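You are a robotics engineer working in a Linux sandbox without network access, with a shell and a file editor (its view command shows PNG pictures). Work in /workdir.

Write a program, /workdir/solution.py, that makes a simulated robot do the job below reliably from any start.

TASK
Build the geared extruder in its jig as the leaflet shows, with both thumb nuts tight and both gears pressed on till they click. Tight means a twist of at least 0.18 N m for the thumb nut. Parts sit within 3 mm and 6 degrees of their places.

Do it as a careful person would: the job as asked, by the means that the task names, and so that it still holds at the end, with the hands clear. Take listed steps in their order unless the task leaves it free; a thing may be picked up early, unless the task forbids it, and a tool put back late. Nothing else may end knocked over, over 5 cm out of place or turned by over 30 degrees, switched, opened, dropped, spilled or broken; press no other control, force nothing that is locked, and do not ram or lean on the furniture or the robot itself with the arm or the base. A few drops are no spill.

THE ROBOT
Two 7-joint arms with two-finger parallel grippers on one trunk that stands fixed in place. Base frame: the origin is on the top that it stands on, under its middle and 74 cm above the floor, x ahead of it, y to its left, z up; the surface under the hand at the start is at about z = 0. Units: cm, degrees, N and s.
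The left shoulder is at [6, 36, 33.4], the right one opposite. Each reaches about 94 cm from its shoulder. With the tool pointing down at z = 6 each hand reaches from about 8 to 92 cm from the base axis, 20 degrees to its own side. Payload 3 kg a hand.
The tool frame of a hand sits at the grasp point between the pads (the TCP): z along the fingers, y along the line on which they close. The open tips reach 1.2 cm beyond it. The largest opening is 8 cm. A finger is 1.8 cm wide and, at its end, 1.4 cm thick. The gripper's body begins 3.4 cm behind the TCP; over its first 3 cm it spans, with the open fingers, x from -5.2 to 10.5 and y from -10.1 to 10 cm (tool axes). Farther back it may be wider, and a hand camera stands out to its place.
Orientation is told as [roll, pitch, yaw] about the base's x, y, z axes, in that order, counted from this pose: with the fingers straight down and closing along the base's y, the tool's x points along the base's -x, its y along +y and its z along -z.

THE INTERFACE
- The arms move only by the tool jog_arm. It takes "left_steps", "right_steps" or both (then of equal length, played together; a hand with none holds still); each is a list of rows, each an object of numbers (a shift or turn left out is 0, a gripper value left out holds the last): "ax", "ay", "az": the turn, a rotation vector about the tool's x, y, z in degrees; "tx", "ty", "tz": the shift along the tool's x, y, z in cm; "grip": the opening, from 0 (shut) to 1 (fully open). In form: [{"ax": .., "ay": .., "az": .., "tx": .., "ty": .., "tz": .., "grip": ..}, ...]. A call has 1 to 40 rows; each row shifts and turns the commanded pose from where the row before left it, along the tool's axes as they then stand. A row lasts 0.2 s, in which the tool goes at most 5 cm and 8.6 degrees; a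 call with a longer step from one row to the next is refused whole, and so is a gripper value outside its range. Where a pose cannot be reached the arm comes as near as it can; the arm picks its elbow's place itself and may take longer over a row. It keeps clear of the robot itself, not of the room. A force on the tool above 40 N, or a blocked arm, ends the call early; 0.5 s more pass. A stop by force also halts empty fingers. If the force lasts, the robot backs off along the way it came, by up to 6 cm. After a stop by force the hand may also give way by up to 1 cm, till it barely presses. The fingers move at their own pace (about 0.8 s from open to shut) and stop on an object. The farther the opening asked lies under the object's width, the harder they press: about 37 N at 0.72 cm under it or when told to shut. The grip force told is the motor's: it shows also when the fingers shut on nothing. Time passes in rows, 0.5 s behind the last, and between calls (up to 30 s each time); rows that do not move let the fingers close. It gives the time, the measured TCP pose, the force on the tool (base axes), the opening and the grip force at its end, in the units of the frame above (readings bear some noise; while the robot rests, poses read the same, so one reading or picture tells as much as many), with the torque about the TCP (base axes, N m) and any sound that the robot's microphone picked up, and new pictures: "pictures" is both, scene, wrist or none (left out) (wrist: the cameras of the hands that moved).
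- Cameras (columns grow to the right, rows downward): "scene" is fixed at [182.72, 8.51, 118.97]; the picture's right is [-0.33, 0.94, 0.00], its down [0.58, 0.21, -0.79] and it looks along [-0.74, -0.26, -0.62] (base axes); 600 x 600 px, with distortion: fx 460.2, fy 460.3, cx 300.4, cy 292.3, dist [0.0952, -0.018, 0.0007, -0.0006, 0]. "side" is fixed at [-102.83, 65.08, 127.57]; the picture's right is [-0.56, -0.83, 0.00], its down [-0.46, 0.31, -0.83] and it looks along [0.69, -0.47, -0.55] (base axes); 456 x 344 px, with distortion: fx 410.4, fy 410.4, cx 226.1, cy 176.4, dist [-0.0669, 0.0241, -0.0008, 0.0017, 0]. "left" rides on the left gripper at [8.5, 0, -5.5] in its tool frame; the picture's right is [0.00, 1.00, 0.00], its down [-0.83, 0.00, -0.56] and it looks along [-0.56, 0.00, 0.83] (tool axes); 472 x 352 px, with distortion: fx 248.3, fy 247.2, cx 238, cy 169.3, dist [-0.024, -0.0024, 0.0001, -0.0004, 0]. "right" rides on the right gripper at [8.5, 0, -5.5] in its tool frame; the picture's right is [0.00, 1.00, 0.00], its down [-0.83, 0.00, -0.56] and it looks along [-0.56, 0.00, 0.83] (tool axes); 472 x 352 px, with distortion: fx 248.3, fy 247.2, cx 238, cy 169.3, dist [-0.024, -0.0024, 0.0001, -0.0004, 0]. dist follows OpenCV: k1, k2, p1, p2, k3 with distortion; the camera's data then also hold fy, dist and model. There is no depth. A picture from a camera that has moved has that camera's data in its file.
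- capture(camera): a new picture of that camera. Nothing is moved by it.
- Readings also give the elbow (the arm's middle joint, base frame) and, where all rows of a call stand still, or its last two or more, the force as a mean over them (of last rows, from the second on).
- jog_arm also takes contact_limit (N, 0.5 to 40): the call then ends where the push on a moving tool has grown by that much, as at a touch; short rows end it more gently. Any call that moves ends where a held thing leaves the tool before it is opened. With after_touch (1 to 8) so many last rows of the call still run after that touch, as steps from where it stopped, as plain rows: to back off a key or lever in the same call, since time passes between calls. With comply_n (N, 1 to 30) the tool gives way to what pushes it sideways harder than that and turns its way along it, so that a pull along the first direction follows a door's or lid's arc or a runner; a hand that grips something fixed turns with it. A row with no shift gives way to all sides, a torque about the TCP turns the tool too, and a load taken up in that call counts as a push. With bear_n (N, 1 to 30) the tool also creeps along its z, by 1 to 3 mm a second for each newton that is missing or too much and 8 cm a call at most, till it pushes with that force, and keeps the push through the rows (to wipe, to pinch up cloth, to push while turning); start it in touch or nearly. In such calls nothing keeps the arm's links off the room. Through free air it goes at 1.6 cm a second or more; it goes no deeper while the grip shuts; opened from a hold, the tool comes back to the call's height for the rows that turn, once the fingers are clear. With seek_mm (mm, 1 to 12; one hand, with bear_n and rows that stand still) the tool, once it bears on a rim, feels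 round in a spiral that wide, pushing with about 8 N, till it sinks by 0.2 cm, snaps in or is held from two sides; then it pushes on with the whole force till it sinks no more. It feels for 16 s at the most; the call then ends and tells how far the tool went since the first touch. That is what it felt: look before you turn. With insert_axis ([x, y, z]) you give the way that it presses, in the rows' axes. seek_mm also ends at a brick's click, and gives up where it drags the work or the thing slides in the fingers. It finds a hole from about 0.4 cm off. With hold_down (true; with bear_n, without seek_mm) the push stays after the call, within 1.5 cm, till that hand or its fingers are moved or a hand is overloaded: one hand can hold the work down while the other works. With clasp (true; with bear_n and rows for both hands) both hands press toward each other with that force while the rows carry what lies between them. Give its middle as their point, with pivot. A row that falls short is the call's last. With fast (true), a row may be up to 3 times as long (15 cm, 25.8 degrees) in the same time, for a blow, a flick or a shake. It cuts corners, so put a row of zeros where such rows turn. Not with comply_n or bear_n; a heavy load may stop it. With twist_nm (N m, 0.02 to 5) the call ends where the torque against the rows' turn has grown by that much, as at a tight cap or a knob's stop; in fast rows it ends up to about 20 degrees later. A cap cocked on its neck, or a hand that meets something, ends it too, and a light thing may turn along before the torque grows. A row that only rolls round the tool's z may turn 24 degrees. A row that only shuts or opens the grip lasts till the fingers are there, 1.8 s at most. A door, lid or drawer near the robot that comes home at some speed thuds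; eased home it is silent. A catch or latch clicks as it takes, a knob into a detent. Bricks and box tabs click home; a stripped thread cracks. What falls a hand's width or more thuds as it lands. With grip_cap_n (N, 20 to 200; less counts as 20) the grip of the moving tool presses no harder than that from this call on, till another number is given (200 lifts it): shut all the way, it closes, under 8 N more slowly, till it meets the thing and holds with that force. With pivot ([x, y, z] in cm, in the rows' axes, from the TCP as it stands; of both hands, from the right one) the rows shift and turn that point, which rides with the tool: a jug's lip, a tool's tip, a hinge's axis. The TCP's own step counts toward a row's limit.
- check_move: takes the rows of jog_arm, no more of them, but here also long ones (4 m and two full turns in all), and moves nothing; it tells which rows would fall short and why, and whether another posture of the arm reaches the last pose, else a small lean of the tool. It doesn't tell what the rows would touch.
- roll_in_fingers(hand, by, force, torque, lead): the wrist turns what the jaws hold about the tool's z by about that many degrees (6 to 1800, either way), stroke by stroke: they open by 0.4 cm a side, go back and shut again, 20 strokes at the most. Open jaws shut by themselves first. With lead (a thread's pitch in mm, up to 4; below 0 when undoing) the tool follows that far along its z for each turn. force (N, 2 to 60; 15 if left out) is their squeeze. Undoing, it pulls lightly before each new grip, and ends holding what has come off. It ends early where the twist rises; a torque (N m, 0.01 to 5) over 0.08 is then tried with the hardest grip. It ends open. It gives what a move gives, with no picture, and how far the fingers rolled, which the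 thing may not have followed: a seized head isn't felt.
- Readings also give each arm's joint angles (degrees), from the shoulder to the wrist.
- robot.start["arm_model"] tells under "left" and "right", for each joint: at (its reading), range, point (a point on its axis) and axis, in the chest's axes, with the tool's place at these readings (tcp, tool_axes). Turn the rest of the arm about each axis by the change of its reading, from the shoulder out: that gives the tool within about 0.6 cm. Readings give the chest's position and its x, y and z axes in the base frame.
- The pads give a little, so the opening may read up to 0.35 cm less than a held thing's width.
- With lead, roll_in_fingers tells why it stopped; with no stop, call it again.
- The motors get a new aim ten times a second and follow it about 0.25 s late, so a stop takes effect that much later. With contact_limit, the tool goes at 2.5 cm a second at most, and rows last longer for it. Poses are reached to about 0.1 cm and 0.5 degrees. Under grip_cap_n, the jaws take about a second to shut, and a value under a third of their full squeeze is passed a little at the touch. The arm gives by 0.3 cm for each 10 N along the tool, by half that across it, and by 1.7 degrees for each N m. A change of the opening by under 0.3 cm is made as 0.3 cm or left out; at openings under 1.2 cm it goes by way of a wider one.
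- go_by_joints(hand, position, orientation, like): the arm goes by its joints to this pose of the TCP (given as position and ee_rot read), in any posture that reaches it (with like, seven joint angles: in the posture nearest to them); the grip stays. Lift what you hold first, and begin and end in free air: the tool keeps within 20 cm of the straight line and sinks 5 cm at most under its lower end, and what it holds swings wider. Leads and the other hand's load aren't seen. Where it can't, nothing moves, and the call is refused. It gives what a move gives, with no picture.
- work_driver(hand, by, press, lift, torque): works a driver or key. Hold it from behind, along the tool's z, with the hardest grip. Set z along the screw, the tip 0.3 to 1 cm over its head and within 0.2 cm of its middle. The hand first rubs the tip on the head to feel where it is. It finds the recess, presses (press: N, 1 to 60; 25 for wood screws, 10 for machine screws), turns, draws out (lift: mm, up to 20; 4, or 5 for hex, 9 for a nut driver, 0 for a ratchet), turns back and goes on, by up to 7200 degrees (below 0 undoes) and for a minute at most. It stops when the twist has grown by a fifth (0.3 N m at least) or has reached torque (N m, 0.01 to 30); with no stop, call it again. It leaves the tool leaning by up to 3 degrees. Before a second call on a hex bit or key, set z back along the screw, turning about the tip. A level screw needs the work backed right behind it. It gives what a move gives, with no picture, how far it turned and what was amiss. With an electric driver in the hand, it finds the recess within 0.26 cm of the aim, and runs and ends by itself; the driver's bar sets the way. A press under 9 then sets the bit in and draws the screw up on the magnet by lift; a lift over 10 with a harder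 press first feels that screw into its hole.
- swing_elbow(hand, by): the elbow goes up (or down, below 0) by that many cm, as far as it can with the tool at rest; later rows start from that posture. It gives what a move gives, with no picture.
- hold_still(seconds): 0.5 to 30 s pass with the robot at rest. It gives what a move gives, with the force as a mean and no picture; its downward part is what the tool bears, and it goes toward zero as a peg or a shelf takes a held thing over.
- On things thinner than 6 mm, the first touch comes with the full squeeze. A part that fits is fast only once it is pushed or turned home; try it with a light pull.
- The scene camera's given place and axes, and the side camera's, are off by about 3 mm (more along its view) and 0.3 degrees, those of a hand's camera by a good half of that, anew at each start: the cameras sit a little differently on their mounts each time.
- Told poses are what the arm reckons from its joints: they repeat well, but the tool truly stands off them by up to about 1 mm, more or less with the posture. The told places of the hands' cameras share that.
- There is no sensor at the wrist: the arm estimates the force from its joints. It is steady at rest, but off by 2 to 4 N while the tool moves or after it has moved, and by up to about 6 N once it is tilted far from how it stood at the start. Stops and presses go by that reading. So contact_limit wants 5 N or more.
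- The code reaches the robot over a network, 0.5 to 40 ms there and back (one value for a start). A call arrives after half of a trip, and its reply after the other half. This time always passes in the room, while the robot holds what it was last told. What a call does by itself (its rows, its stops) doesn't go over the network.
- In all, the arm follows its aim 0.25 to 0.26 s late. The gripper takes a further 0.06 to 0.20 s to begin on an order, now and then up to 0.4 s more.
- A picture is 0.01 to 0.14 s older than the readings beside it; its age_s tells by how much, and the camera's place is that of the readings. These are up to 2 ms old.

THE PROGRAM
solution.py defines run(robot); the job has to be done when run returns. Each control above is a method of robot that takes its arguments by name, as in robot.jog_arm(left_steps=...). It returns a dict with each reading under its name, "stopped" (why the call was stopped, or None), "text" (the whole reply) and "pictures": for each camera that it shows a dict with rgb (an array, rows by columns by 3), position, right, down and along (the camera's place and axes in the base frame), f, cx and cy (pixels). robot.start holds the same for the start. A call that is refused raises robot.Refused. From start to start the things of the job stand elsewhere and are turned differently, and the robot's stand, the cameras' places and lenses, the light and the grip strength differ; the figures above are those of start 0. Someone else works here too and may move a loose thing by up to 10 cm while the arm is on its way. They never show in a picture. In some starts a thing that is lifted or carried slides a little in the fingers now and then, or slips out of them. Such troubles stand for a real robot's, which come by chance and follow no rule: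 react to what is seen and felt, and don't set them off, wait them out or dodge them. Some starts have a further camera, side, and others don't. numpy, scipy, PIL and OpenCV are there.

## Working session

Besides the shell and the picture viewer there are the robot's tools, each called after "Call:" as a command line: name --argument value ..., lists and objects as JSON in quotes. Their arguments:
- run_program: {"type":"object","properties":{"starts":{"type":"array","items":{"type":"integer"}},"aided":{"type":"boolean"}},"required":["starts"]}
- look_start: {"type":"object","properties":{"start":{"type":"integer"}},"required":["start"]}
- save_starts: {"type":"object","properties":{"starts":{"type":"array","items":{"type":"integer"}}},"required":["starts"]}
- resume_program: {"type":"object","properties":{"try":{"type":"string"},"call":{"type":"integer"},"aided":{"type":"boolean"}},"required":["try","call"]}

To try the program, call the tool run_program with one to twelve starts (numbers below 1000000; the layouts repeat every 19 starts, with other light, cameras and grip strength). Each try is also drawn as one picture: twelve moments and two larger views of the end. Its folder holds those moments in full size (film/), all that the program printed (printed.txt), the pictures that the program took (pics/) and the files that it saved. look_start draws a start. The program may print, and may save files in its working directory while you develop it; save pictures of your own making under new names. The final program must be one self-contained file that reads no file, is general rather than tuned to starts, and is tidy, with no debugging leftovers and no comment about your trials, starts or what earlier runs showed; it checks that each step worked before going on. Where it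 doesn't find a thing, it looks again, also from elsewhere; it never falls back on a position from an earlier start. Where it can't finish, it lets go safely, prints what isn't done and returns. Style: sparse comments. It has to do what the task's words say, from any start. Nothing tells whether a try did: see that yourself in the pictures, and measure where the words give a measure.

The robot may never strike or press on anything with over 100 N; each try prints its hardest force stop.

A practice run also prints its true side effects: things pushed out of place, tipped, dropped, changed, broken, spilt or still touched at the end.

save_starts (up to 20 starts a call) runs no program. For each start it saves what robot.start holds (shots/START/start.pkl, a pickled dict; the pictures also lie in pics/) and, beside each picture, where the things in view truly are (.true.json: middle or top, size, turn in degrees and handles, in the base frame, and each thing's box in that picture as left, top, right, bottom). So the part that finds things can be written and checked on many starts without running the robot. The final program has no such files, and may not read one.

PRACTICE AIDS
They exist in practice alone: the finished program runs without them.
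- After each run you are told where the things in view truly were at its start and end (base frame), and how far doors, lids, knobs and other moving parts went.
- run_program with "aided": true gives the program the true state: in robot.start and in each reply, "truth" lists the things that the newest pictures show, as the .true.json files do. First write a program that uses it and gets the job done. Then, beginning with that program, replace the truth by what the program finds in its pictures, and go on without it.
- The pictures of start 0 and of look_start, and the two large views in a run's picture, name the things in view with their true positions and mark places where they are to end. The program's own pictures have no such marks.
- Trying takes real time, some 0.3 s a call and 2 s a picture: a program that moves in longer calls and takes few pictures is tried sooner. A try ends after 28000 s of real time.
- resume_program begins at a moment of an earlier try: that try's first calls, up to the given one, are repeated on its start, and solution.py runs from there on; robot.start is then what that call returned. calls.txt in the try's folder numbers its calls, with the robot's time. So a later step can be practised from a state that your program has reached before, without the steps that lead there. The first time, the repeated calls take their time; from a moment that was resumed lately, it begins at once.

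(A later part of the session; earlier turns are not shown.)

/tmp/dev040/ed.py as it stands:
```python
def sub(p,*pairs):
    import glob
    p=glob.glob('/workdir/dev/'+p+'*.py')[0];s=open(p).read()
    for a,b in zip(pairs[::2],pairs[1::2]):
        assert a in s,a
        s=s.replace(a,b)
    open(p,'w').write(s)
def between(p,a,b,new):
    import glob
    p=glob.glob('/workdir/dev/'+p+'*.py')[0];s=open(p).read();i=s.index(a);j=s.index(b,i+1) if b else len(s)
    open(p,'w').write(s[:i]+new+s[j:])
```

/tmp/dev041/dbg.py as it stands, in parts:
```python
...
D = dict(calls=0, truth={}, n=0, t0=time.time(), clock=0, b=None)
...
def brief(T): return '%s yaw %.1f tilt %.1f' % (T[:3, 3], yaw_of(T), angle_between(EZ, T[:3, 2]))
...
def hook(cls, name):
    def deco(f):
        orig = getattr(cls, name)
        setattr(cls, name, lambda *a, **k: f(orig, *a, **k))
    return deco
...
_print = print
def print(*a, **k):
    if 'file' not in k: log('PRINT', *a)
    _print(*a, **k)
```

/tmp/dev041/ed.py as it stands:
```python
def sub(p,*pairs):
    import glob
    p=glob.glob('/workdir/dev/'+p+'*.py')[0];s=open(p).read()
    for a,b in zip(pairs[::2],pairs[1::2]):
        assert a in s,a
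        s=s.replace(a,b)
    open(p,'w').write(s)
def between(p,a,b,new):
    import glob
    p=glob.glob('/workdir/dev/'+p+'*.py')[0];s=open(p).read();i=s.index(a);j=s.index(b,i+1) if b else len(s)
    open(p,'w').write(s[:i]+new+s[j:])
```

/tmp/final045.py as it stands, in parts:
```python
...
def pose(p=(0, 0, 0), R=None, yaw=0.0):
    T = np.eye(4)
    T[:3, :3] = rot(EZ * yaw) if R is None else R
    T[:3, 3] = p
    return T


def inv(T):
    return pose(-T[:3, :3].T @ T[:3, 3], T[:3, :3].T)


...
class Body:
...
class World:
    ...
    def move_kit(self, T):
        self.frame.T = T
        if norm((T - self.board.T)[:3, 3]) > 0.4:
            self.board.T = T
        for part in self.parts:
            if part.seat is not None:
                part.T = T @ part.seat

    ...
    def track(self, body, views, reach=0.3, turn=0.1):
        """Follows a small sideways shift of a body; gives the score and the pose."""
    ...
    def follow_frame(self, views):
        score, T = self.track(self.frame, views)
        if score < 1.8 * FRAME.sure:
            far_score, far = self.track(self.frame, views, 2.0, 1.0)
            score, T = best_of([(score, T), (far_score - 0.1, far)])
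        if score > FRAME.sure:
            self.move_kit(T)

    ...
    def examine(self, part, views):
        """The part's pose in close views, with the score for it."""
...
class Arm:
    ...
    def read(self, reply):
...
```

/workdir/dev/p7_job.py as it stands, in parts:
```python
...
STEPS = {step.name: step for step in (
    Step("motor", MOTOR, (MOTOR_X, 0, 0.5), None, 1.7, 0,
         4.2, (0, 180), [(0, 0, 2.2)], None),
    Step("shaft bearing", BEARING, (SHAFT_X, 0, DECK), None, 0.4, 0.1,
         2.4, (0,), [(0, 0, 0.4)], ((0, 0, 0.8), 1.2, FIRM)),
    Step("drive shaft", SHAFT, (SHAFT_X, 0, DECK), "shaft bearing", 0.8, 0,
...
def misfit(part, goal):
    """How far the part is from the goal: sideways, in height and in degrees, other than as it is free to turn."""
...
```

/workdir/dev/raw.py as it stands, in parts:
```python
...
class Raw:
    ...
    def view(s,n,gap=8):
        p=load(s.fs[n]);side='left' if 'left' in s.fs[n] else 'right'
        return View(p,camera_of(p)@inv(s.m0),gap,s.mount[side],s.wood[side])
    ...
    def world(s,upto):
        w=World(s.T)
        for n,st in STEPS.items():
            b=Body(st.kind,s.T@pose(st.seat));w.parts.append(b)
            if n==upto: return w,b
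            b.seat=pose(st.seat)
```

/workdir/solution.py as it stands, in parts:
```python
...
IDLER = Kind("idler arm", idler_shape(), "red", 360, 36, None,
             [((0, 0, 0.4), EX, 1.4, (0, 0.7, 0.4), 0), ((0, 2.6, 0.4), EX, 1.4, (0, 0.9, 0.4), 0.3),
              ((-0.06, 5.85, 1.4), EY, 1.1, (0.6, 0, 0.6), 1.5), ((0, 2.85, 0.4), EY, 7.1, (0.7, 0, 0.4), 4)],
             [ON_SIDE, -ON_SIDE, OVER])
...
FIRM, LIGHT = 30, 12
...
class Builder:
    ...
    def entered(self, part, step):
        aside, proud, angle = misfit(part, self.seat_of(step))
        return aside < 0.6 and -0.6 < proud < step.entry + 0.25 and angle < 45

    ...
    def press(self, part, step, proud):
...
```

```bash
cd /workdir && cat dev/dbg.py dev/hooks.py | head -150; grep -l "idler arm" runs/*/printed.txt | wc -l; grep -h "^idler arm" runs/03[4-9]*/printed.txt runs/04*/printed.txt | sort | uniq -c
```

```text
# ================================================================ development hooks
import pickle, time, base64, zlib, traceback
from PIL import Image
np.set_printoptions(precision=2, suppress=True, linewidth=200)
D = dict(calls=0, truth={}, n=0, t0=time.time(), clock=0, b=None)
NM = {'motor': 'extruder motor', 'bearing': 'sealed bearing', 'spring': 'idler spring'}
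KINDS = {k.name: k for k in WANTED}
LOG = open('log.txt', 'w', buffering=1); EVENTS = []
def log(*a): print('[%d %.0f]' % (D['calls'], D['clock']), ' '.join(' '.join(map(str, a)).split()).replace('[ ', '[').replace(' ]', ']').replace(',', ''), file=LOG)
class Spy:
    def __init__(s, r):
        s.r = r; s.start = dict(r.start); s.Refused = r.Refused
        if STATE: s.start['pictures'] = {k: dict(position=[0, 0, 0], right=EX, down=EY, along=EZ) for k in ('left', 'right')}
    def __getattr__(s, name):
        def call(**k):
            o = getattr(s.r, name)(**k); D['calls'] += 1; D['clock'] = o.get('clock', D['clock']); D['last'] = o
            tr = o.get('truth')
            if tr and o.get('pictures'): D['truth'] = tr['things'] if isinstance(tr, dict) else tr
            known = ('stops so', 'stopped', 'text', 'clock', 'pictures', 'truth', 'chest', 'head')
            std = ('position', 'ee_rot', 'ft_force', 'wrist_torque', 'finger_gap', 'grasp_force', 'joint angles', 'elbow')
            extra = {a: b for a, b in o.items() if not a.startswith(known) and not a.endswith(std) and 'mean' not in a and 'joints allow' not in a}
            if o['stopped'] or extra or 'seek_mm' in k or k.get('bear_n') in (1, 30) or name != 'jog_arm':
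                if name == 'swing_elbow': extra = {}
                h = k.get('hand') or ('left' if 'left_steps' in k else 'right')
                log('   ', name[:4] * (name != 'jog_arm'), {a: b for a, b in k.items() if 'steps' not in a and (a, b) != ('contact_limit', 6)} or '', ('TOUCH' if 'as much as was asked' in o['stopped'] else 'SANK' if 'it sank' in o['stopped'] else 'STOP:' + o['stopped'][:150]) if o['stopped'] else '', {a[-22:]: b for a, b in extra.items()} or '',
                    'p', o.get(h + '_position'), 'F', o.get(h + '_ft_force'), 'Tz', o.get(h + '_wrist_torque', [0] * 3)[2], 'gap', o.get(h + '_finger_gap'), o.get(h + '_joint angles') if 'reach' in str(extra) else '')
            for a in D['b'].arms if D['b'] else ():
                if a.side + '_steps' in k or k.get('hand') == a.side:
                    a.read(o); u = unit(a._wrist(a.T)[0] - a.shoulder); sw = angle_between(np.cross(u, EZ), np.cross(u, a.elbow - a.shoulder))
                    if sw > 30 or abs(a.joints[4]) > 60: log('ELBOW', a.side, '%.0f' % sw, a.T[:3, 3].round(), 'bend %.0f %.0f' % a.bend(a.T), np.rint(a.joints).astype(int))
            return o
        return call
def snap(tag, views, bodies, centre=None, size=130):
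    D['n'] += 1; ims = []
    W = D['b'].world
    for v in views:
        im = cv2.resize(v.image.clip(0, 255).astype(np.uint8), None, fx=2, fy=2, interpolation=cv2.INTER_CUBIC)
        for (b, T), col in zip(bodies, ((0, 255, 255), (255, 0, 255), (0, 255, 0))):
            for p in Sight(v, b.kind, b.middle(), [o for o in W.bodies(b) if o.kind is not COVER], 8).edges(T)[1]:
                x, y = np.rint((p + .5) * 2 - .5).astype(int); im[y:y + 2, x:x + 2] = col
        c = (v.project(apply(bodies[0][1], bodies[0][0].shape.middle())).clip(size, v.size - size) * 2).astype(int)
        ims.append(im[c[1] - 2 * size:c[1] + 2 * size, c[0] - 2 * size:c[0] + 2 * size])
    if ims: Image.fromarray(np.concatenate(ims, 1)).save('d%03d_%s.jpg' % (D['calls'], tag), quality=88)
def brief(T): return '%s yaw %.1f tilt %.1f' % (T[:3, 3], yaw_of(T), angle_between(EZ, T[:3, 2]))
def terr(kind, T):
    c = [t for t in D['truth'] if t['name'] == NM.get(kind.name, kind.name)]
    if not c: return ''
    m = apply(T, kind.shape.middle()); t = min(c, key=lambda t: norm(m - t['centre']))
    return '| true %s yaw %s tilt %s err %s' % (t['centre'], t.get('yaw'), t.get('tilt'), m - t['centre'])
def hook(cls, name):
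    def deco(f):
        orig = getattr(cls, name)
        setattr(cls, name, lambda *a, **k: f(orig, *a, **k))
    return deco
def dump(b):
    w = b.world
    return dict(calls=D['calls'], frame=w.frame.T, board=w.board.T, leaflet=w.leaflet.T, arm=b.arms.index(b.arm),
                parts=[(p.kind.name, p.T, p.seat) for p in w.parts], built={n: w.parts.index(p) for n, p in b.built.items()}, order=D.get('order', 0), worked=[p.worked for p in w.parts], locked=[p.locked for p in w.parts],
                arms=[(a.mount, a.calibrated, a.woods, w.parts.index(a.load) if a.load else None, a.held) for a in b.arms])
def restore(b, s):
    w = b.world = World(s['frame']); w.board.T = s['board']; w.leaflet.T = s['leaflet']; b.arm = b.arms[s['arm']]; D['calls'] = s['calls']
    for n, T, seat in s['parts']:
        w.parts.append(Body(KINDS[n], T)); w.parts[-1].seat = seat
    b.built = {n: w.parts[i] for n, i in s['built'].items()}; D['skip'] = s['order']
    for p, p.worked in zip(w.parts, s['worked']): pass
    for p, p.locked in zip(w.parts, s.get('locked', s['worked'])): pass
    for a, (a.mount, a.calibrated, a.woods, load, a.held) in zip(b.arms, s['arms']):
        a.load = None if load is None else w.parts[load]
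    b.arm.width = b.arm.gap
def keep(b): pickle.dump(dump(b), open('state%03d.pkl' % D['calls'], 'wb'))
#HOOKS
_print = print
def print(*a, **k):
    if 'file' not in k: log('PRINT', *a)
    _print(*a, **k)
@hook(Builder, '__init__')
def _(orig, b, robot): orig(b, robot); D['b'] = b
@hook(Arm, 'look')
def _(orig, a):
    v = orig(a); v.meta = (D.setdefault('pics', 0), a.T, a.gap, a.side, np.median(a.woods, 0)); D['pics'] += 1; return v
def event(name, part, views):
    b = D['b']; EVENTS.append((name, b.world.parts.index(part) if part in b.world.parts else getattr(part, 'name', None), [v.meta for v in views], dump(b), D['truth']))
@hook(Builder, 'advance')
def _(orig, b, part, step):
    if b.entered(part, step): log('MISFIT', np.array(misfit(part, b.seat_of(step))), 'kit', brief(inv(b.world.frame.T) @ part.T))
    return orig(b, part, step)
@hook(Builder, 'locate')
def _(orig, b, *a):
    keep(b); pickle.dump(EVENTS, open('events.pkl', 'wb'))
    if time.time() - D['t0'] > LIMIT: log('TIME LIMIT'); raise SystemExit
    return orig(b, *a)
for _n in ('press', 'tighten', 'square_idler', 'centre_spring', 'right_guide', 'recover', 'search', 'caught', 'set_down', 'nudge'):
    @hook(Builder, _n)
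    def _(orig, b, *a, n=_n): log('>>', n); return orig(b, *a)
@hook(World, 'examine')
def _(orig, w, part, views):
    event('examine', part, views)
    sc, T = orig(w, part, views); log('examine', part.kind.name, '%.2f' % sc, brief(T), terr(part.kind, T)); snap('ex', views, [(part, T)]); return sc, T
@hook(World, 'spot')
def _(orig, w, kind, *a, **k):
    event('spot', kind, a[0]); sc, T = orig(w, kind, *a, **k); log('spot', kind.name, '%.2f' % sc, brief(T) if T is not None else None); return sc, T
@hook(World, 'track')
def _(orig, w, body, views, *a, **k):
    event('track', body, views); sc, T = orig(w, body, views, *a, **k); log('track', body.kind.name, '%.2f' % sc, 'moved', T[:3, 3] - body.T[:3, 3], '%.1f' % yaw_of(T @ inv(body.T)))
    load = D['b'].arm.load
    snap('tr', views, ([(load, load.T)] if load else []) + [(body, T)]); return sc, T
@hook(Arm, 'feel')
def _(orig, a, T, *r):
    o = orig(a, T, *r); D.setdefault('errs', []).append(np.rint(np.r_[(a.T[:3, 3] - T[:3, 3]) * 100, norm(rotvec(a.T @ inv(T))) * 10]).astype(int).tolist()); return o
@hook(Arm, 'settle')
def _(orig, a, *r):
    D['errs'] = []; o = orig(a, *r); log('settle', *D['errs']); return o
@hook(Arm, 'jog')
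def _(orig, a, rows, **k):
    o = orig(a, rows, **k)
    if 'twist_nm' in k and (o['stopped'] or k['twist_nm'] > .3):
        yaw = yaw_of(a.T[:3, :3] @ DOWN); orig(a, [{}], pictures='wrist')
        c = [t for t in D['truth'] if t['name'] == 'thumb nut' and norm(np.subtract(t['centre'], a.T[:3, 3])) < 2]
        log('NUT', k['twist_nm'], 'stop' if o['stopped'] else 'FREE', 'hand %.0f' % yaw, *[(t['yaw'], t['centre'][2]) for t in c])
    return o
@hook(Builder, 'calibrate')
def _(orig, b, *r):
    orig(b, *r); log('calibrated', b.arm.side, brief(b.world.frame.T), 'mount', b.arm.mount[:3, 3])
@hook(Builder, 'plan')
def _(orig, b, *a):
    p, g, rest = orig(b, *a)
    if p.arm is None: log('plan NONE'); return p, g, rest
    log('plan %.2f' % p.cost, p.arm.side, 'gap %.1f yaw %.0f lean %.0f' % (p.gap, yaw_of(p.pick[:3, :3] @ DOWN), lean_of(p.pick)), 'direct' if rest is None else 'tips %s via ' % apply(g, EZ * 1.2) + brief(rest)); return p, g, rest
@hook(Builder, 'check_load')
def _(orig, b, view):
    a = b.arm; event('load', a.load, [view]); h = a.held; r = orig(b, view); p = a.load; m = p.shape.middle()
    log('load gap %.2f' % a.gap, 'score %.2f' % match(b.world.sights([view], p.kind, p.middle(), p), p.T)[0], 'change', apply(a.held, m) - apply(h, m), rotvec(a.held @ inv(h)), terr(p.kind, p.T)); snap('ld', [view], [(p, p.T)]); return r
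@hook(Builder, 'insert')
def _(orig, b, step, *a):
    keep(b); r = orig(b, step, *a); log('inserted', r, 'at', brief(inv(b.seat_of(step)) @ b.arm.T @ b.arm.held)); return r
@hook(Builder, 'build')
def _(orig, b, step):
    D['order'] = D.get('order', -1) + 1
    if D['order'] < D.get('skip', 0): return
    if D['order'] >= STOP: raise SystemExit
    log('=== STEP', D['order'], step.name, 'real %.0f' % (time.time() - D['t0'])); return orig(b, step)
@hook(Builder, 'find_kit')
def _(orig, b):
    if STATE: restore(b, pickle.loads(zlib.decompress(base64.b64decode(STATE))))
    else: orig(b)
    if 'experiment' in globals(): experiment(b); raise SystemExit
for _n in ('build', 'find_kit'):
    @hook(Builder, _n)
37
     11 idler arm: it does not go in
     18 idler arm: it slipped out of the fingers
      1 idler arm: the fingers met something beside it
      5 idler arm: the fingers met something on their way down
```

```bash
cd /workdir && python3 - <<'E'
import glob,re
n=0;pr=[]
for f in sorted(glob.glob('runs/0[34]*/log.txt')):
    step=None;last=None
    L=open(f).read().splitlines()
    for i,l in enumerate(L):
        if '=== STEP' in l: step=l.split('STEP')[1].split('real')[0].strip()
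        if step and 'idler arm' in step:
            if 'MISFIT' in l:
                last=l;pr.append(float(l.split('[')[2].split(']')[0].split()[1]))
            if '>> press' in l:
                print(f,step,last);print('\n'.join('      '+x[:200] for x in L[i+1:i+7]))
import numpy as np
pr=np.array(pr);print(len(pr),np.percentile(pr,[0,5,25,50,75,95,99,100]))
E
```

```text
185 [-0.1  -0.05 -0.03 -0.01  0.01  0.04  0.08  0.1 ]
```

```bash
cd /workdir && cat > /tmp/t206.py <<'E'
exec(open('dev/raw.py').read())
r=Raw('046_start206')
print(brief(r.T), brief(r.Tr))
for ns in ((183,185),(194,196),(205,207),(216,218),(227,229),(238,240),(249,252)):
    vs=[r.view(n) for n in ns]
    w,b=r.world('idler arm'); w.move_kit(r.Tr)
    w.follow_frame(vs)
    sc,T=w.examine(b,vs)
    print(ns,'%.2f'%sc,brief(inv(w.frame.T)@T),np.array(misfit(Body(b.kind,T),w.frame.T@pose(STEPS['idler arm'].seat))),w.frame.T[:3,3])
for n in (291,293,299,301,345,347,394,396,479,481,518,520,629,631,671,673,713,715):
    v=r.view(n);w,b=r.world('idler arm'); w.move_kit(r.Tr if 'right' in r.fs[n] else r.T)
    sc,T=w.track(w.frame,[v],0.5,1.0);print(n,'%.2f'%sc,brief(T))
E
python3 /tmp/t206.py
```

```text
[47.75  6.09  0.8 ] yaw 0.0 tilt 0.0 [47.76  6.08  0.8 ] yaw 0.0 tilt 0.0
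(183, 185) 0.69 [-3.68 -2.08  2.36] yaw -1.1 tilt 0.0 [0.03 0.16 0.  ] [47.72  6.14  0.8 ]
(194, 196) 0.69 [-3.77 -2.1   2.3 ] yaw -1.0 tilt 0.0 [0.06 0.1  0.  ] [47.72  6.17  0.8 ]
(205, 207) 0.68 [-3.76 -2.08  2.35] yaw -0.8 tilt 0.0 [0.05 0.15 0.  ] [47.71  6.18  0.8 ]
(216, 218) 0.68 [-3.77 -2.06  2.3 ] yaw -1.1 tilt 0.0 [0.07 0.1  0.  ] [47.71  6.17  0.8 ]
(227, 229) 0.67 [-3.76 -2.08  2.3 ] yaw -0.9 tilt 0.0 [0.05 0.1  0.  ] [47.71  6.17  0.8 ]
(238, 240) 0.70 [-3.76 -2.08  2.33] yaw -0.9 tilt 0.0 [0.05 0.13 0.  ] [47.72  6.18  0.8 ]
(249, 252) 0.70 [-3.73 -2.1   2.3 ] yaw -0.6 tilt 0.0 [0.02 0.1  0.  ] [47.74  6.18  0.8 ]
291 0.52 [47.77  6.19  0.8 ] yaw 0.2 tilt 0.0
293 0.50 [47.7   6.21  0.8 ] yaw 0.2 tilt 0.0
299 0.00 [47.75  6.09  0.8 ] yaw 0.0 tilt 0.0
301 0.00 [47.75  6.09  0.8 ] yaw 0.0 tilt 0.0
345 0.60 [47.76  6.1   0.8 ] yaw 0.2 tilt 0.0
347 0.61 [47.8   6.07  0.8 ] yaw 0.2 tilt 0.0
394 0.49 [47.73  6.12  0.8 ] yaw 0.1 tilt 0.0
396 0.49 [47.78  6.07  0.8 ] yaw 0.2 tilt 0.0
479 0.35 [47.73  6.24  0.8 ] yaw -0.2 tilt 0.0
481 0.26 [47.58  6.19  0.8 ] yaw -0.2 tilt 0.0
518 0.36 [47.47  6.27  0.8 ] yaw 0.0 tilt 0.0
520 0.27 [47.6   6.24  0.8 ] yaw -0.0 tilt 0.0
629 0.31 [47.7   6.35  0.8 ] yaw 0.2 tilt 0.0
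631 0.30 [47.54  6.39  0.8 ] yaw -0.2 tilt 0.0
671 0.35 [47.79  6.3   0.8 ] yaw 0.3 tilt 0.0
673 0.32 [47.66  6.41  0.8 ] yaw -0.0 tilt 0.0
713 0.37 [47.75  6.26  0.8 ] yaw 0.3 tilt 0.0
715 0.24 [47.75  6.3   0.8 ] yaw -0.0 tilt 0.0
```

```bash
cd /workdir && python3 - <<'E'
import glob,re,collections
C=collections.Counter();M=collections.defaultdict(list)
for f in sorted(glob.glob('runs/0[234]*/log.txt')):
    step=None
    for l in open(f).read().splitlines():
        if '=== STEP' in l: step=l.split('STEP')[1].split('real')[0].strip()
        if '>> ' in l: C[(l.split('>> ')[1].strip(),step)]+=1
        if 'MISFIT' in l and f>'runs/033':
            M[step].append([float(x) for x in l.split('[')[2].split(']')[0].split()])
for k,v in sorted(C.items(),key=lambda t:(t[0][0],str(t[0][1]))): print(k,v)
import numpy as np
np.set_printoptions(precision=2,suppress=True)
for k,v in M.items():
    v=np.array(v);print(k,len(v),'proud',np.percentile(v[:,1],[0,50,90,99,100]))
E
cat dev/stress.txt; grep -n "idler arm\", IDLER" -A2 dev/p7_job.py
```

```text
('caught', '10 first thumb nut') 8
('caught', '10 second thumb nut') 23
('caught', '11 second thumb nut') 21
('caught', '13 large gear') 1
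('caught', '9 first thumb nut') 43
('centre_spring', '6 spring') 9
('nudge', '1 shaft bearing') 2
('nudge', '2 drive shaft') 7
('nudge', '3 idler arm') 1
('nudge', '4 idler bearing') 7
('nudge', '6 spring') 13
('nudge', '7 filament guide') 14
('nudge', '8 cover plate') 15
('nudge', None) 1
('press', '1 shaft bearing') 94
('press', '12 small gear') 70
('press', '13 large gear') 70
('press', '13 small gear') 4
('press', '14 large gear') 4
('press', '4 idler bearing') 92
('press', '8 cover plate') 6
('press', '8 spring') 2
('recover', '0 filament guide') 7
('recover', '0 motor') 34
('recover', '1 shaft bearing') 19
('recover', '10 first thumb nut') 10
('recover', '10 second thumb nut') 30
('recover', '11 filament guide') 23
('recover', '11 second thumb nut') 8
('recover', '12 small gear') 14
('recover', '13 large gear') 27
('recover', '13 small gear') 1
('recover', '14 filament guide') 36
('recover', '14 large gear') 1
('recover', '2 drive shaft') 28
('recover', '3 idler arm') 42
('recover', '4 idler bearing') 38
('recover', '5 idler arm') 5
('recover', '6 spring') 57
('recover', '7 filament guide') 28
('recover', '8 cover plate') 43
('recover', '8 spring') 2
('recover', '9 cover plate') 8
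('recover', '9 first thumb nut') 18
('right_guide', '11 filament guide') 106
('right_guide', '14 filament guide') 21
('right_guide', '15 filament guide') 1
('search', '0 filament guide') 7
('search', '0 motor') 14
('search', '1 shaft bearing') 12
('search', '10 first thumb nut') 3
('search', '10 second thumb nut') 20
('search', '11 filament guide') 3
('search', '12 small gear') 11
('search', '13 large gear') 6
('search', '13 small gear') 1
('search', '14 filament guide') 18
('search', '2 drive shaft') 15
('search', '3 idler arm') 22
('search', '4 idler bearing') 11
('search', '5 idler arm') 1
('search', '6 spring') 25
('search', '7 filament guide') 17
('search', '8 cover plate') 8
('search', '9 first thumb nut') 17
('set_down', '0 cover plate') 1
('set_down', '0 motor') 17
('set_down', '1 shaft bearing') 3
('set_down', '10 first thumb nut') 24
('set_down', '10 second thumb nut') 26
('set_down', '11 filament guide') 1
('set_down', '11 second thumb nut') 9
('set_down', '12 small gear') 14
('set_down', '13 large gear') 18
('set_down', '2 drive shaft') 17
('set_down', '3 idler arm') 94
('set_down', '4 idler bearing') 9
('set_down', '5 idler arm') 5
('set_down', '6 spring') 52
('set_down', '7 filament guide') 52
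('set_down', '8 cover plate') 3
('set_down', '9 cover plate') 7
('set_down', '9 first thumb nut') 7
('square_idler', '3 idler arm') 2
('square_idler', '5 idler arm') 26
('square_idler', '6 spring') 9
('start_thread', '10 first thumb nut') 13
('start_thread', '11 second thumb nut') 1
('tighten', '10 first thumb nut') 6
('tighten', '10 second thumb nut') 74
('tighten', '11 second thumb nut') 5
('tighten', '9 first thumb nut') 76
0 motor 60 proud [-0.1  -0.02  0.02  0.05  0.05]
1 shaft bearing 120 proud [0.01 0.09 0.19 0.32 0.33]
2 drive shaft 66 proud [0.04 0.1  0.25 0.35 0.35]
3 idler arm 60 proud [-0.1  -0.01  0.03  0.07  0.08]
4 idler bearing 116 proud [0.03 0.28 0.64 0.72 0.92]
5 idler arm 77 proud [-0.08 -0.01  0.03  0.07  0.08]
6 spring 69 proud [-0.31 -0.08  0.07  0.26  0.37]
7 filament guide 58 proud [-0.16  0.04  0.08  0.1   0.11]
8 cover plate 58 proud [-0.05  0.07  0.19  0.24  0.29]
9 first thumb nut 113 proud [0.   0.53 0.62 0.68 0.7 ]
10 second thumb nut 110 proud [0.   0.41 0.61 0.64 0.66]
11 filament guide 110 proud [-0.18 -0.06  0.06  0.1   0.11]
12 small gear 104 proud [-0.02  0.12  0.22  0.27  0.38]
13 large gear 104 proud [0.06 0.19 0.26 0.32 0.52]
14 filament guide 57 proud [-0.3   0.05  0.09  0.29  0.51]
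# practice only: lets parts fall on purpose to exercise the recovery, tips the guide, and watches the leaflet
RNG = np.random.default_rng(); DROPPED = set(); P_DROP = 0.6
@hook(Builder, 'go')
def _(orig, b, poses):
    a = b.arm
    if a.load and D['order'] not in DROPPED and len(poses) > 12:
        DROPPED.add(D['order'])
        if RNG.random() < P_DROP:
            n = int(RNG.integers(3, len(poses) - 5)); name = a.load.kind.name
            steps = [inv(p) @ q for p, q in zip([a.T] + poses, poses[:n + 2])]
            rows = [dict(zip(ROW, np.r_[s[:3, 3], rotvec(s)].tolist())) for s in steps]
            rows[n - 1]['grip'] = min(1, (a.gap + 1.5) / 8)
            part, a.load = a.load, None
            for k in range(0, len(rows), 40): a.jog(rows[k:k + 40])
            log('DROP', name, a.T[:3, 3]); a.load = part; a.grip(0)
    return orig(b, poses)
@hook(Builder, 'build')
def _(orig, b, step):
    if D.get('order') == 10 and 'filament guide' in b.built and 'cover plate' in b.built:
        log('TIP'); tool = b.world.frame.T @ pose((SOCKET[0], SOCKET[1] + 1.15 - OPEN / 2, DECK + 2.25), DOWN)
        b.reach_down(shifted(tool, EZ * 0.8), OPEN, 3.5); b.arm.feel(tool, 0.1); b.arm.rise(5)
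    try: return orig(b, step)
    except Exception as e: print('FAILED', step.name, repr(e)[:60])
@hook(Arm, 'jog')
def _(orig, a, rows, **k):
    r = orig(a, rows, **k)
    if a.side == 'right' and a.elbow[2] < 42 and 'pictures' not in k:
        keep_t = D['truth']; a.robot.capture(camera='scene')
        log('LEAF', a.elbow, a.T[:3, 3].round(), np.rint(a.joints).astype(int), [t['centre'] for t in D['truth'] if t['name'] == 'extruder leaflet']); D['truth'] = keep_t
    return r
15:    Step("idler arm", IDLER, (*PIVOT, DECK), None, 1.5, 0.15,
16-         1.4, (90, -90), [(0, -0.35, 0.2)], ((0, 0.1, 0.8), 1.2, LIGHT)),
17-    Step("idler bearing", BEARING, (*np.add(PIVOT, IDLER_PIN), DECK + 0.8), "idler arm", 1.0, 0.42,
```

```bash
cd /workdir && python3 - <<'E'
exec(open('dev/ed.py').read())
sub('p7','((0, 0.1, 0.8), 1.2, LIGHT)','((0.3, 1.4, 1.8), 0, LIGHT)')
E
cat > dev/force_idler.txt <<'E'
# practice only: forces the idler's press at both of its steps
FORCED = set()
@hook(Builder, 'advance')
def _(orig, b, part, step):
    if step.kind is IDLER and b.entered(part, step) and D['order'] not in FORCED:
        FORCED.add(D['order']); _print('before press', D['order'], brief(inv(b.world.frame.T) @ part.T))
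        b.press(part, step, 0.2); part.worked = 0
        return False
    if step.kind is IDLER and b.entered(part, step): _print('after press', D['order'], brief(inv(b.world.frame.T) @ part.T))
    return orig(b, part, step)
E
python3 dev/mk.py stop=6 exp=dev/force_idler.txt && tail -25 dev/hooks.py
```

```text
2040 lines
loads; undefined: set()
@hook(Builder, 'build')
def _(orig, b, step):
    D['order'] = D.get('order', -1) + 1
    if D['order'] < D.get('skip', 0): return
    if D['order'] >= STOP: raise SystemExit
    log('=== STEP', D['order'], step.name, 'real %.0f' % (time.time() - D['t0'])); return orig(b, step)
@hook(Builder, 'find_kit')
def _(orig, b):
    if STATE: restore(b, pickle.loads(zlib.decompress(base64.b64decode(STATE))))
    else: orig(b)
    if 'experiment' in globals(): experiment(b); raise SystemExit
for _n in ('build', 'find_kit'):
    @hook(Builder, _n)
    def _(orig, b, *a):
        try: return orig(b, *a)
        except Mishap: raise
        except Exception: traceback.print_exc(file=LOG); raise
_run = run
def run(robot):
    try: _run(Spy(robot))
    except SystemExit: pass
    except Exception as e: traceback.print_exc(file=LOG); print(repr(e))
    pickle.dump(EVENTS, open('events.pkl', 'wb')); print('built', len(D['b'].built))
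    if D['b'].world: keep(D['b'])
    log('END real %.0f cpu %.0f' % (time.time() - D['t0'], time.process_time()), 'built', len(D['b'].built))
```

Call:
run_program --starts '[206,197,202]'

```text
start 206: the program ran to its end; ended at 572 s after 225 calls; force stops 0; side effects: none; picture: runs/048_start206/film.png
truly, at the start (base frame, cm): extruder motor middle [41.6, 14.9, 4.0], turned -174.0 degrees; sealed bearing middle [75.7, -3.0, 2.0], turned -180.0 degrees; drive shaft middle [64.2, -3.0, 3.4], turned -180.0 degrees; idler arm middle [75.0, -19.4, 1.6], turned -60.0 degrees; sealed bearing middle [70.2, -3.0, 2.0], turned -180.0 degrees; idler spring middle [63.3, 1.6, 1.4], turned 30.0 degrees; filament guide middle [71.3, 11.1, 1.8], turned 128.0 degrees; cover plate middle [47.7, -9.0, 2.1], turned -180.0 degrees; thumb nut middle [34.1, 12.6, 1.6], turned 84.0 degrees; thumb nut middle [15.9, 1.1, 1.6], turned 122.0 degrees; small gear middle [27.9, 2.0, 1.9], turned 13.0 degrees; large gear middle [26.8, -13.2, 1.9], turned 176.0 degrees; extruder leaflet middle [49.1, -31.5, 13.3], turned -179.0 degrees; extruder frame middle [47.7, 6.0, 3.6], turned -180.0 degrees; extruder kit board middle [47.7, -1.5, 1.0], turned -180.0 degrees
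truly, at the end (base frame, cm): extruder motor middle [50.8, 6.1, 4.5], turned -90.0 degrees; sealed bearing middle [44.3, 6.1, 4.2], turned 104.0 degrees; drive shaft middle [46.4, 6.1, 5.5], turned -104.0 degrees; idler arm middle [44.0, 6.9, 4.0], turned 178.0 degrees; sealed bearing middle [46.4, 6.1, 3.4], turned -116.0 degrees; idler spring middle [63.3, 1.6, 1.4], turned 30.0 degrees; filament guide middle [71.3, 11.1, 1.8], turned 128.0 degrees; cover plate middle [47.6, -9.0, 2.1], turned -180.0 degrees; thumb nut middle [34.0, 12.6, 1.6], turned 84.0 degrees; thumb nut middle [15.8, 1.1, 1.6], turned 122.0 degrees; small gear middle [27.8, 2.0, 1.9], turned 13.0 degrees; large gear middle [26.7, -13.2, 1.9], turned 176.0 degrees; extruder frame middle [47.6, 6.1, 3.6], turned -180.0 degrees; extruder kit board middle [47.6, -1.5, 1.0], turned -180.0 degrees; extruder leaflet middle [49.1, -31.5, 13.3], turned -179.0 degrees
before press 3 [-3.63 -2.11  2.34] yaw -1.4 tilt 0.0
after press 3 [-3.64 -2.14  2.35] yaw -1.6 tilt 0.0
before press 5 [-3.71 -2.09  2.35] yaw -2.4 tilt 0.0
after press 5 [-3.71 -2.1   2.35] yaw -2.4 tilt 0.0
built 5

start 197: the program ran to its end; ended at 579 s after 222 calls; force stops 0; side effects: none; picture: runs/048_start197/film.png
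truly, at the start (base frame, cm): extruder motor middle [84.6, -7.0, 3.6], turned 152.0 degrees; sealed bearing middle [75.7, -3.0, 2.0], turned 180.0 degrees; drive shaft middle [64.2, -3.0, 3.4], turned 180.0 degrees; idler arm middle [63.2, -9.7, 1.8], turned -167.0 degrees; sealed bearing middle [70.2, -3.0, 2.0], turned 180.0 degrees; idler spring middle [43.6, 0.1, 1.4], turned -131.0 degrees; filament guide middle [55.4, 13.5, 1.8], turned 105.0 degrees; cover plate middle [47.7, -9.0, 2.1], turned 180.0 degrees; thumb nut middle [58.3, -6.4, 1.6], turned 103.0 degrees; thumb nut middle [35.8, 1.2, 1.6], turned -91.0 degrees; small gear middle [35.8, -17.0, 1.9], turned -175.0 degrees; large gear middle [17.8, 12.5, 1.9], turned 15.0 degrees; extruder leaflet middle [45.7, -31.0, 13.3], turned -180.0 degrees; extruder frame middle [47.7, 6.0, 3.6], turned 180.0 degrees; extruder kit board middle [47.7, -1.5, 1.0], turned 180.0 degrees
truly, at the end (base frame, cm): extruder motor middle [50.9, 6.1, 4.5], turned 0.0 degrees; sealed bearing middle [44.5, 6.1, 4.2], turned 114.0 degrees; drive shaft middle [46.6, 6.0, 5.6], turned 105.0 degrees; idler arm middle [44.1, 6.8, 4.0], turned 178.0 degrees; sealed bearing middle [46.5, 6.0, 3.4], turned 123.0 degrees; idler spring middle [33.6, -1.5, 1.4], turned -141.0 degrees; filament guide middle [55.5, 13.6, 1.8], turned 105.0 degrees; cover plate middle [47.7, -9.0, 2.1], turned 180.0 degrees; thumb nut middle [58.3, -6.4, 1.6], turned 103.0 degrees; thumb nut middle [35.8, 1.2, 1.6], turned -91.0 degrees; small gear middle [35.8, -17.0, 1.9], turned -175.0 degrees; large gear middle [17.8, 12.5, 1.9], turned 15.0 degrees; extruder frame middle [47.8, 6.1, 3.6], turned 180.0 degrees; extruder kit board middle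 [47.7, -1.5, 1.0], turned 180.0 degrees; extruder leaflet middle [45.7, -31.0, 13.3], turned -180.0 degrees
before press 3 [-3.73 -2.1   2.24] yaw -2.5 tilt 0.0
after press 3 [-3.74 -2.12  2.24] yaw -2.5 tilt 0.0
before press 5 [-3.72 -2.07  2.24] yaw -2.2 tilt 0.0
after press 5 [-3.72 -2.09  2.24] yaw -2.3 tilt 0.0
built 5

start 202: the program ran to its end; ended at 685 s after 268 calls; force stops 0; side effects: none; picture: runs/048_start202/film.png
truly, at the start (base frame, cm): extruder motor middle [75.5, -10.2, 4.0], turned -19.0 degrees; sealed bearing middle [75.7, -3.0, 2.0], turned 180.0 degrees; drive shaft middle [64.2, -3.0, 3.4], turned 180.0 degrees; idler arm middle [65.2, 9.5, 2.2], turned 29.0 degrees; sealed bearing middle [70.2, -3.0, 2.0], turned 180.0 degrees; idler spring middle [84.2, -3.1, 0.6], turned 21.0 degrees; filament guide middle [76.3, 0.9, 1.8], turned -174.0 degrees; cover plate middle [47.7, -9.0, 2.1], turned -180.0 degrees; thumb nut middle [47.8, -15.4, 1.6], turned -9.0 degrees; thumb nut middle [35.0, 7.7, 1.6], turned -118.0 degrees; small gear middle [27.9, -11.3, 1.9], turned -50.0 degrees; large gear middle [17.0, -6.9, 1.9], turned -78.0 degrees; extruder leaflet middle [49.3, -30.8, 13.3], turned -179.0 degrees; extruder kit board middle [47.7, -1.5, 1.0], turned -180.0 degrees; extruder frame middle [47.7, 6.0, 3.6], turned -180.0 degrees
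truly, at the end (base frame, cm): extruder motor middle [50.9, 6.0, 4.5], turned -90.0 degrees; sealed bearing middle [44.4, 6.0, 4.2], turned 114.0 degrees; drive shaft middle [46.5, 6.2, 5.6], turned 14.0 degrees; idler arm middle [44.0, 6.7, 4.0], turned -179.0 degrees; sealed bearing middle [46.5, 6.1, 3.4], turned 34.0 degrees; idler spring middle [84.2, -3.1, 0.6], turned 21.0 degrees; filament guide middle [76.4, 1.0, 1.8], turned -174.0 degrees; cover plate middle [47.7, -9.0, 2.1], turned 180.0 degrees; thumb nut middle [47.8, -15.4, 1.6], turned -9.0 degrees; thumb nut middle [35.0, 7.7, 1.6], turned -118.0 degrees; small gear middle [27.9, -11.3, 1.9], turned -50.0 degrees; large gear middle [17.0, -6.9, 1.9], turned -78.0 degrees; extruder frame middle [47.8, 6.0, 3.6], turned -180.0 degrees; extruder kit board middle [47.7, -1.5, 1.0], turned 180.0 degrees; extruder leaflet middle [49.3, -30.8, 13.3], turned -179.0 degrees
idler arm: it slipped out of the fingers
before press 3 [-3.72 -2.12  2.18] yaw 0.3 tilt 0.0
after press 3 [-3.74 -2.11  2.21] yaw 0.7 tilt 0.0
after press 3 [-3.72 -2.1   2.16] yaw -2.4 tilt 0.0
before press 5 [-3.77 -2.13  2.16] yaw -0.5 tilt 0.0
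after press 5 [-3.69 -2.1   2.16] yaw -0.3 tilt 0.0
built 5
```

```bash
cd /workdir && for s in 206 197 202; do grep -A3 '>> press' runs/048_start$s/log.txt | grep -B2 "bear_n': 1}" | tail -40 | grep -v '^--' | cut -c1-150 | grep -v '>> press' | grep "bear_n" ; echo; done; python3 dev/mk.py final && diff dev/final046.py.txt solution.py; cp solution.py dev/final049.py.txt; md5sum solution.py
```

```text
[167 440] {'bear_n': 1} p [44.17 5.49 6.04] F [1.9 1.4 0.7] Tz -0.08 gap 0.0
[219 561] {'bear_n': 1} p [44.19 5.5 6.04] F [0.9 1.3 0.0] Tz -0.17 gap 0.0

[164 441] {'bear_n': 1} p [44.33 5.24 6.14] F [1.8 0.0 0.3] Tz -0.1 gap 0.0
[216 568] {'bear_n': 1} p [44.37 5.33 6.02] F [2.4 -0.1 1.8] Tz 0.11 gap 0.0

[197 509] {'bear_n': 1} p [44.39 5.38 6.15] F [-1.0 -0.6 0.9] Tz -0.03 gap 0.0
[262 675] {'bear_n': 1} p [44.41 5.32 6.05] F [-0.1 -1.6 1.2] Tz -0.14 gap 0.0

1865 lines
loads; undefined: set()
1279c1279
<          1.4, (90, -90), [(0, -0.35, 0.2)], ((0, 0.1, 0.8), 1.2, LIGHT)),
---
>          1.4, (90, -90), [(0, -0.35, 0.2)], ((0.3, 1.4, 1.8), 0, LIGHT)),
5aae0a67f1c5e4b0d31b1511f48f0a6c  solution.py
```

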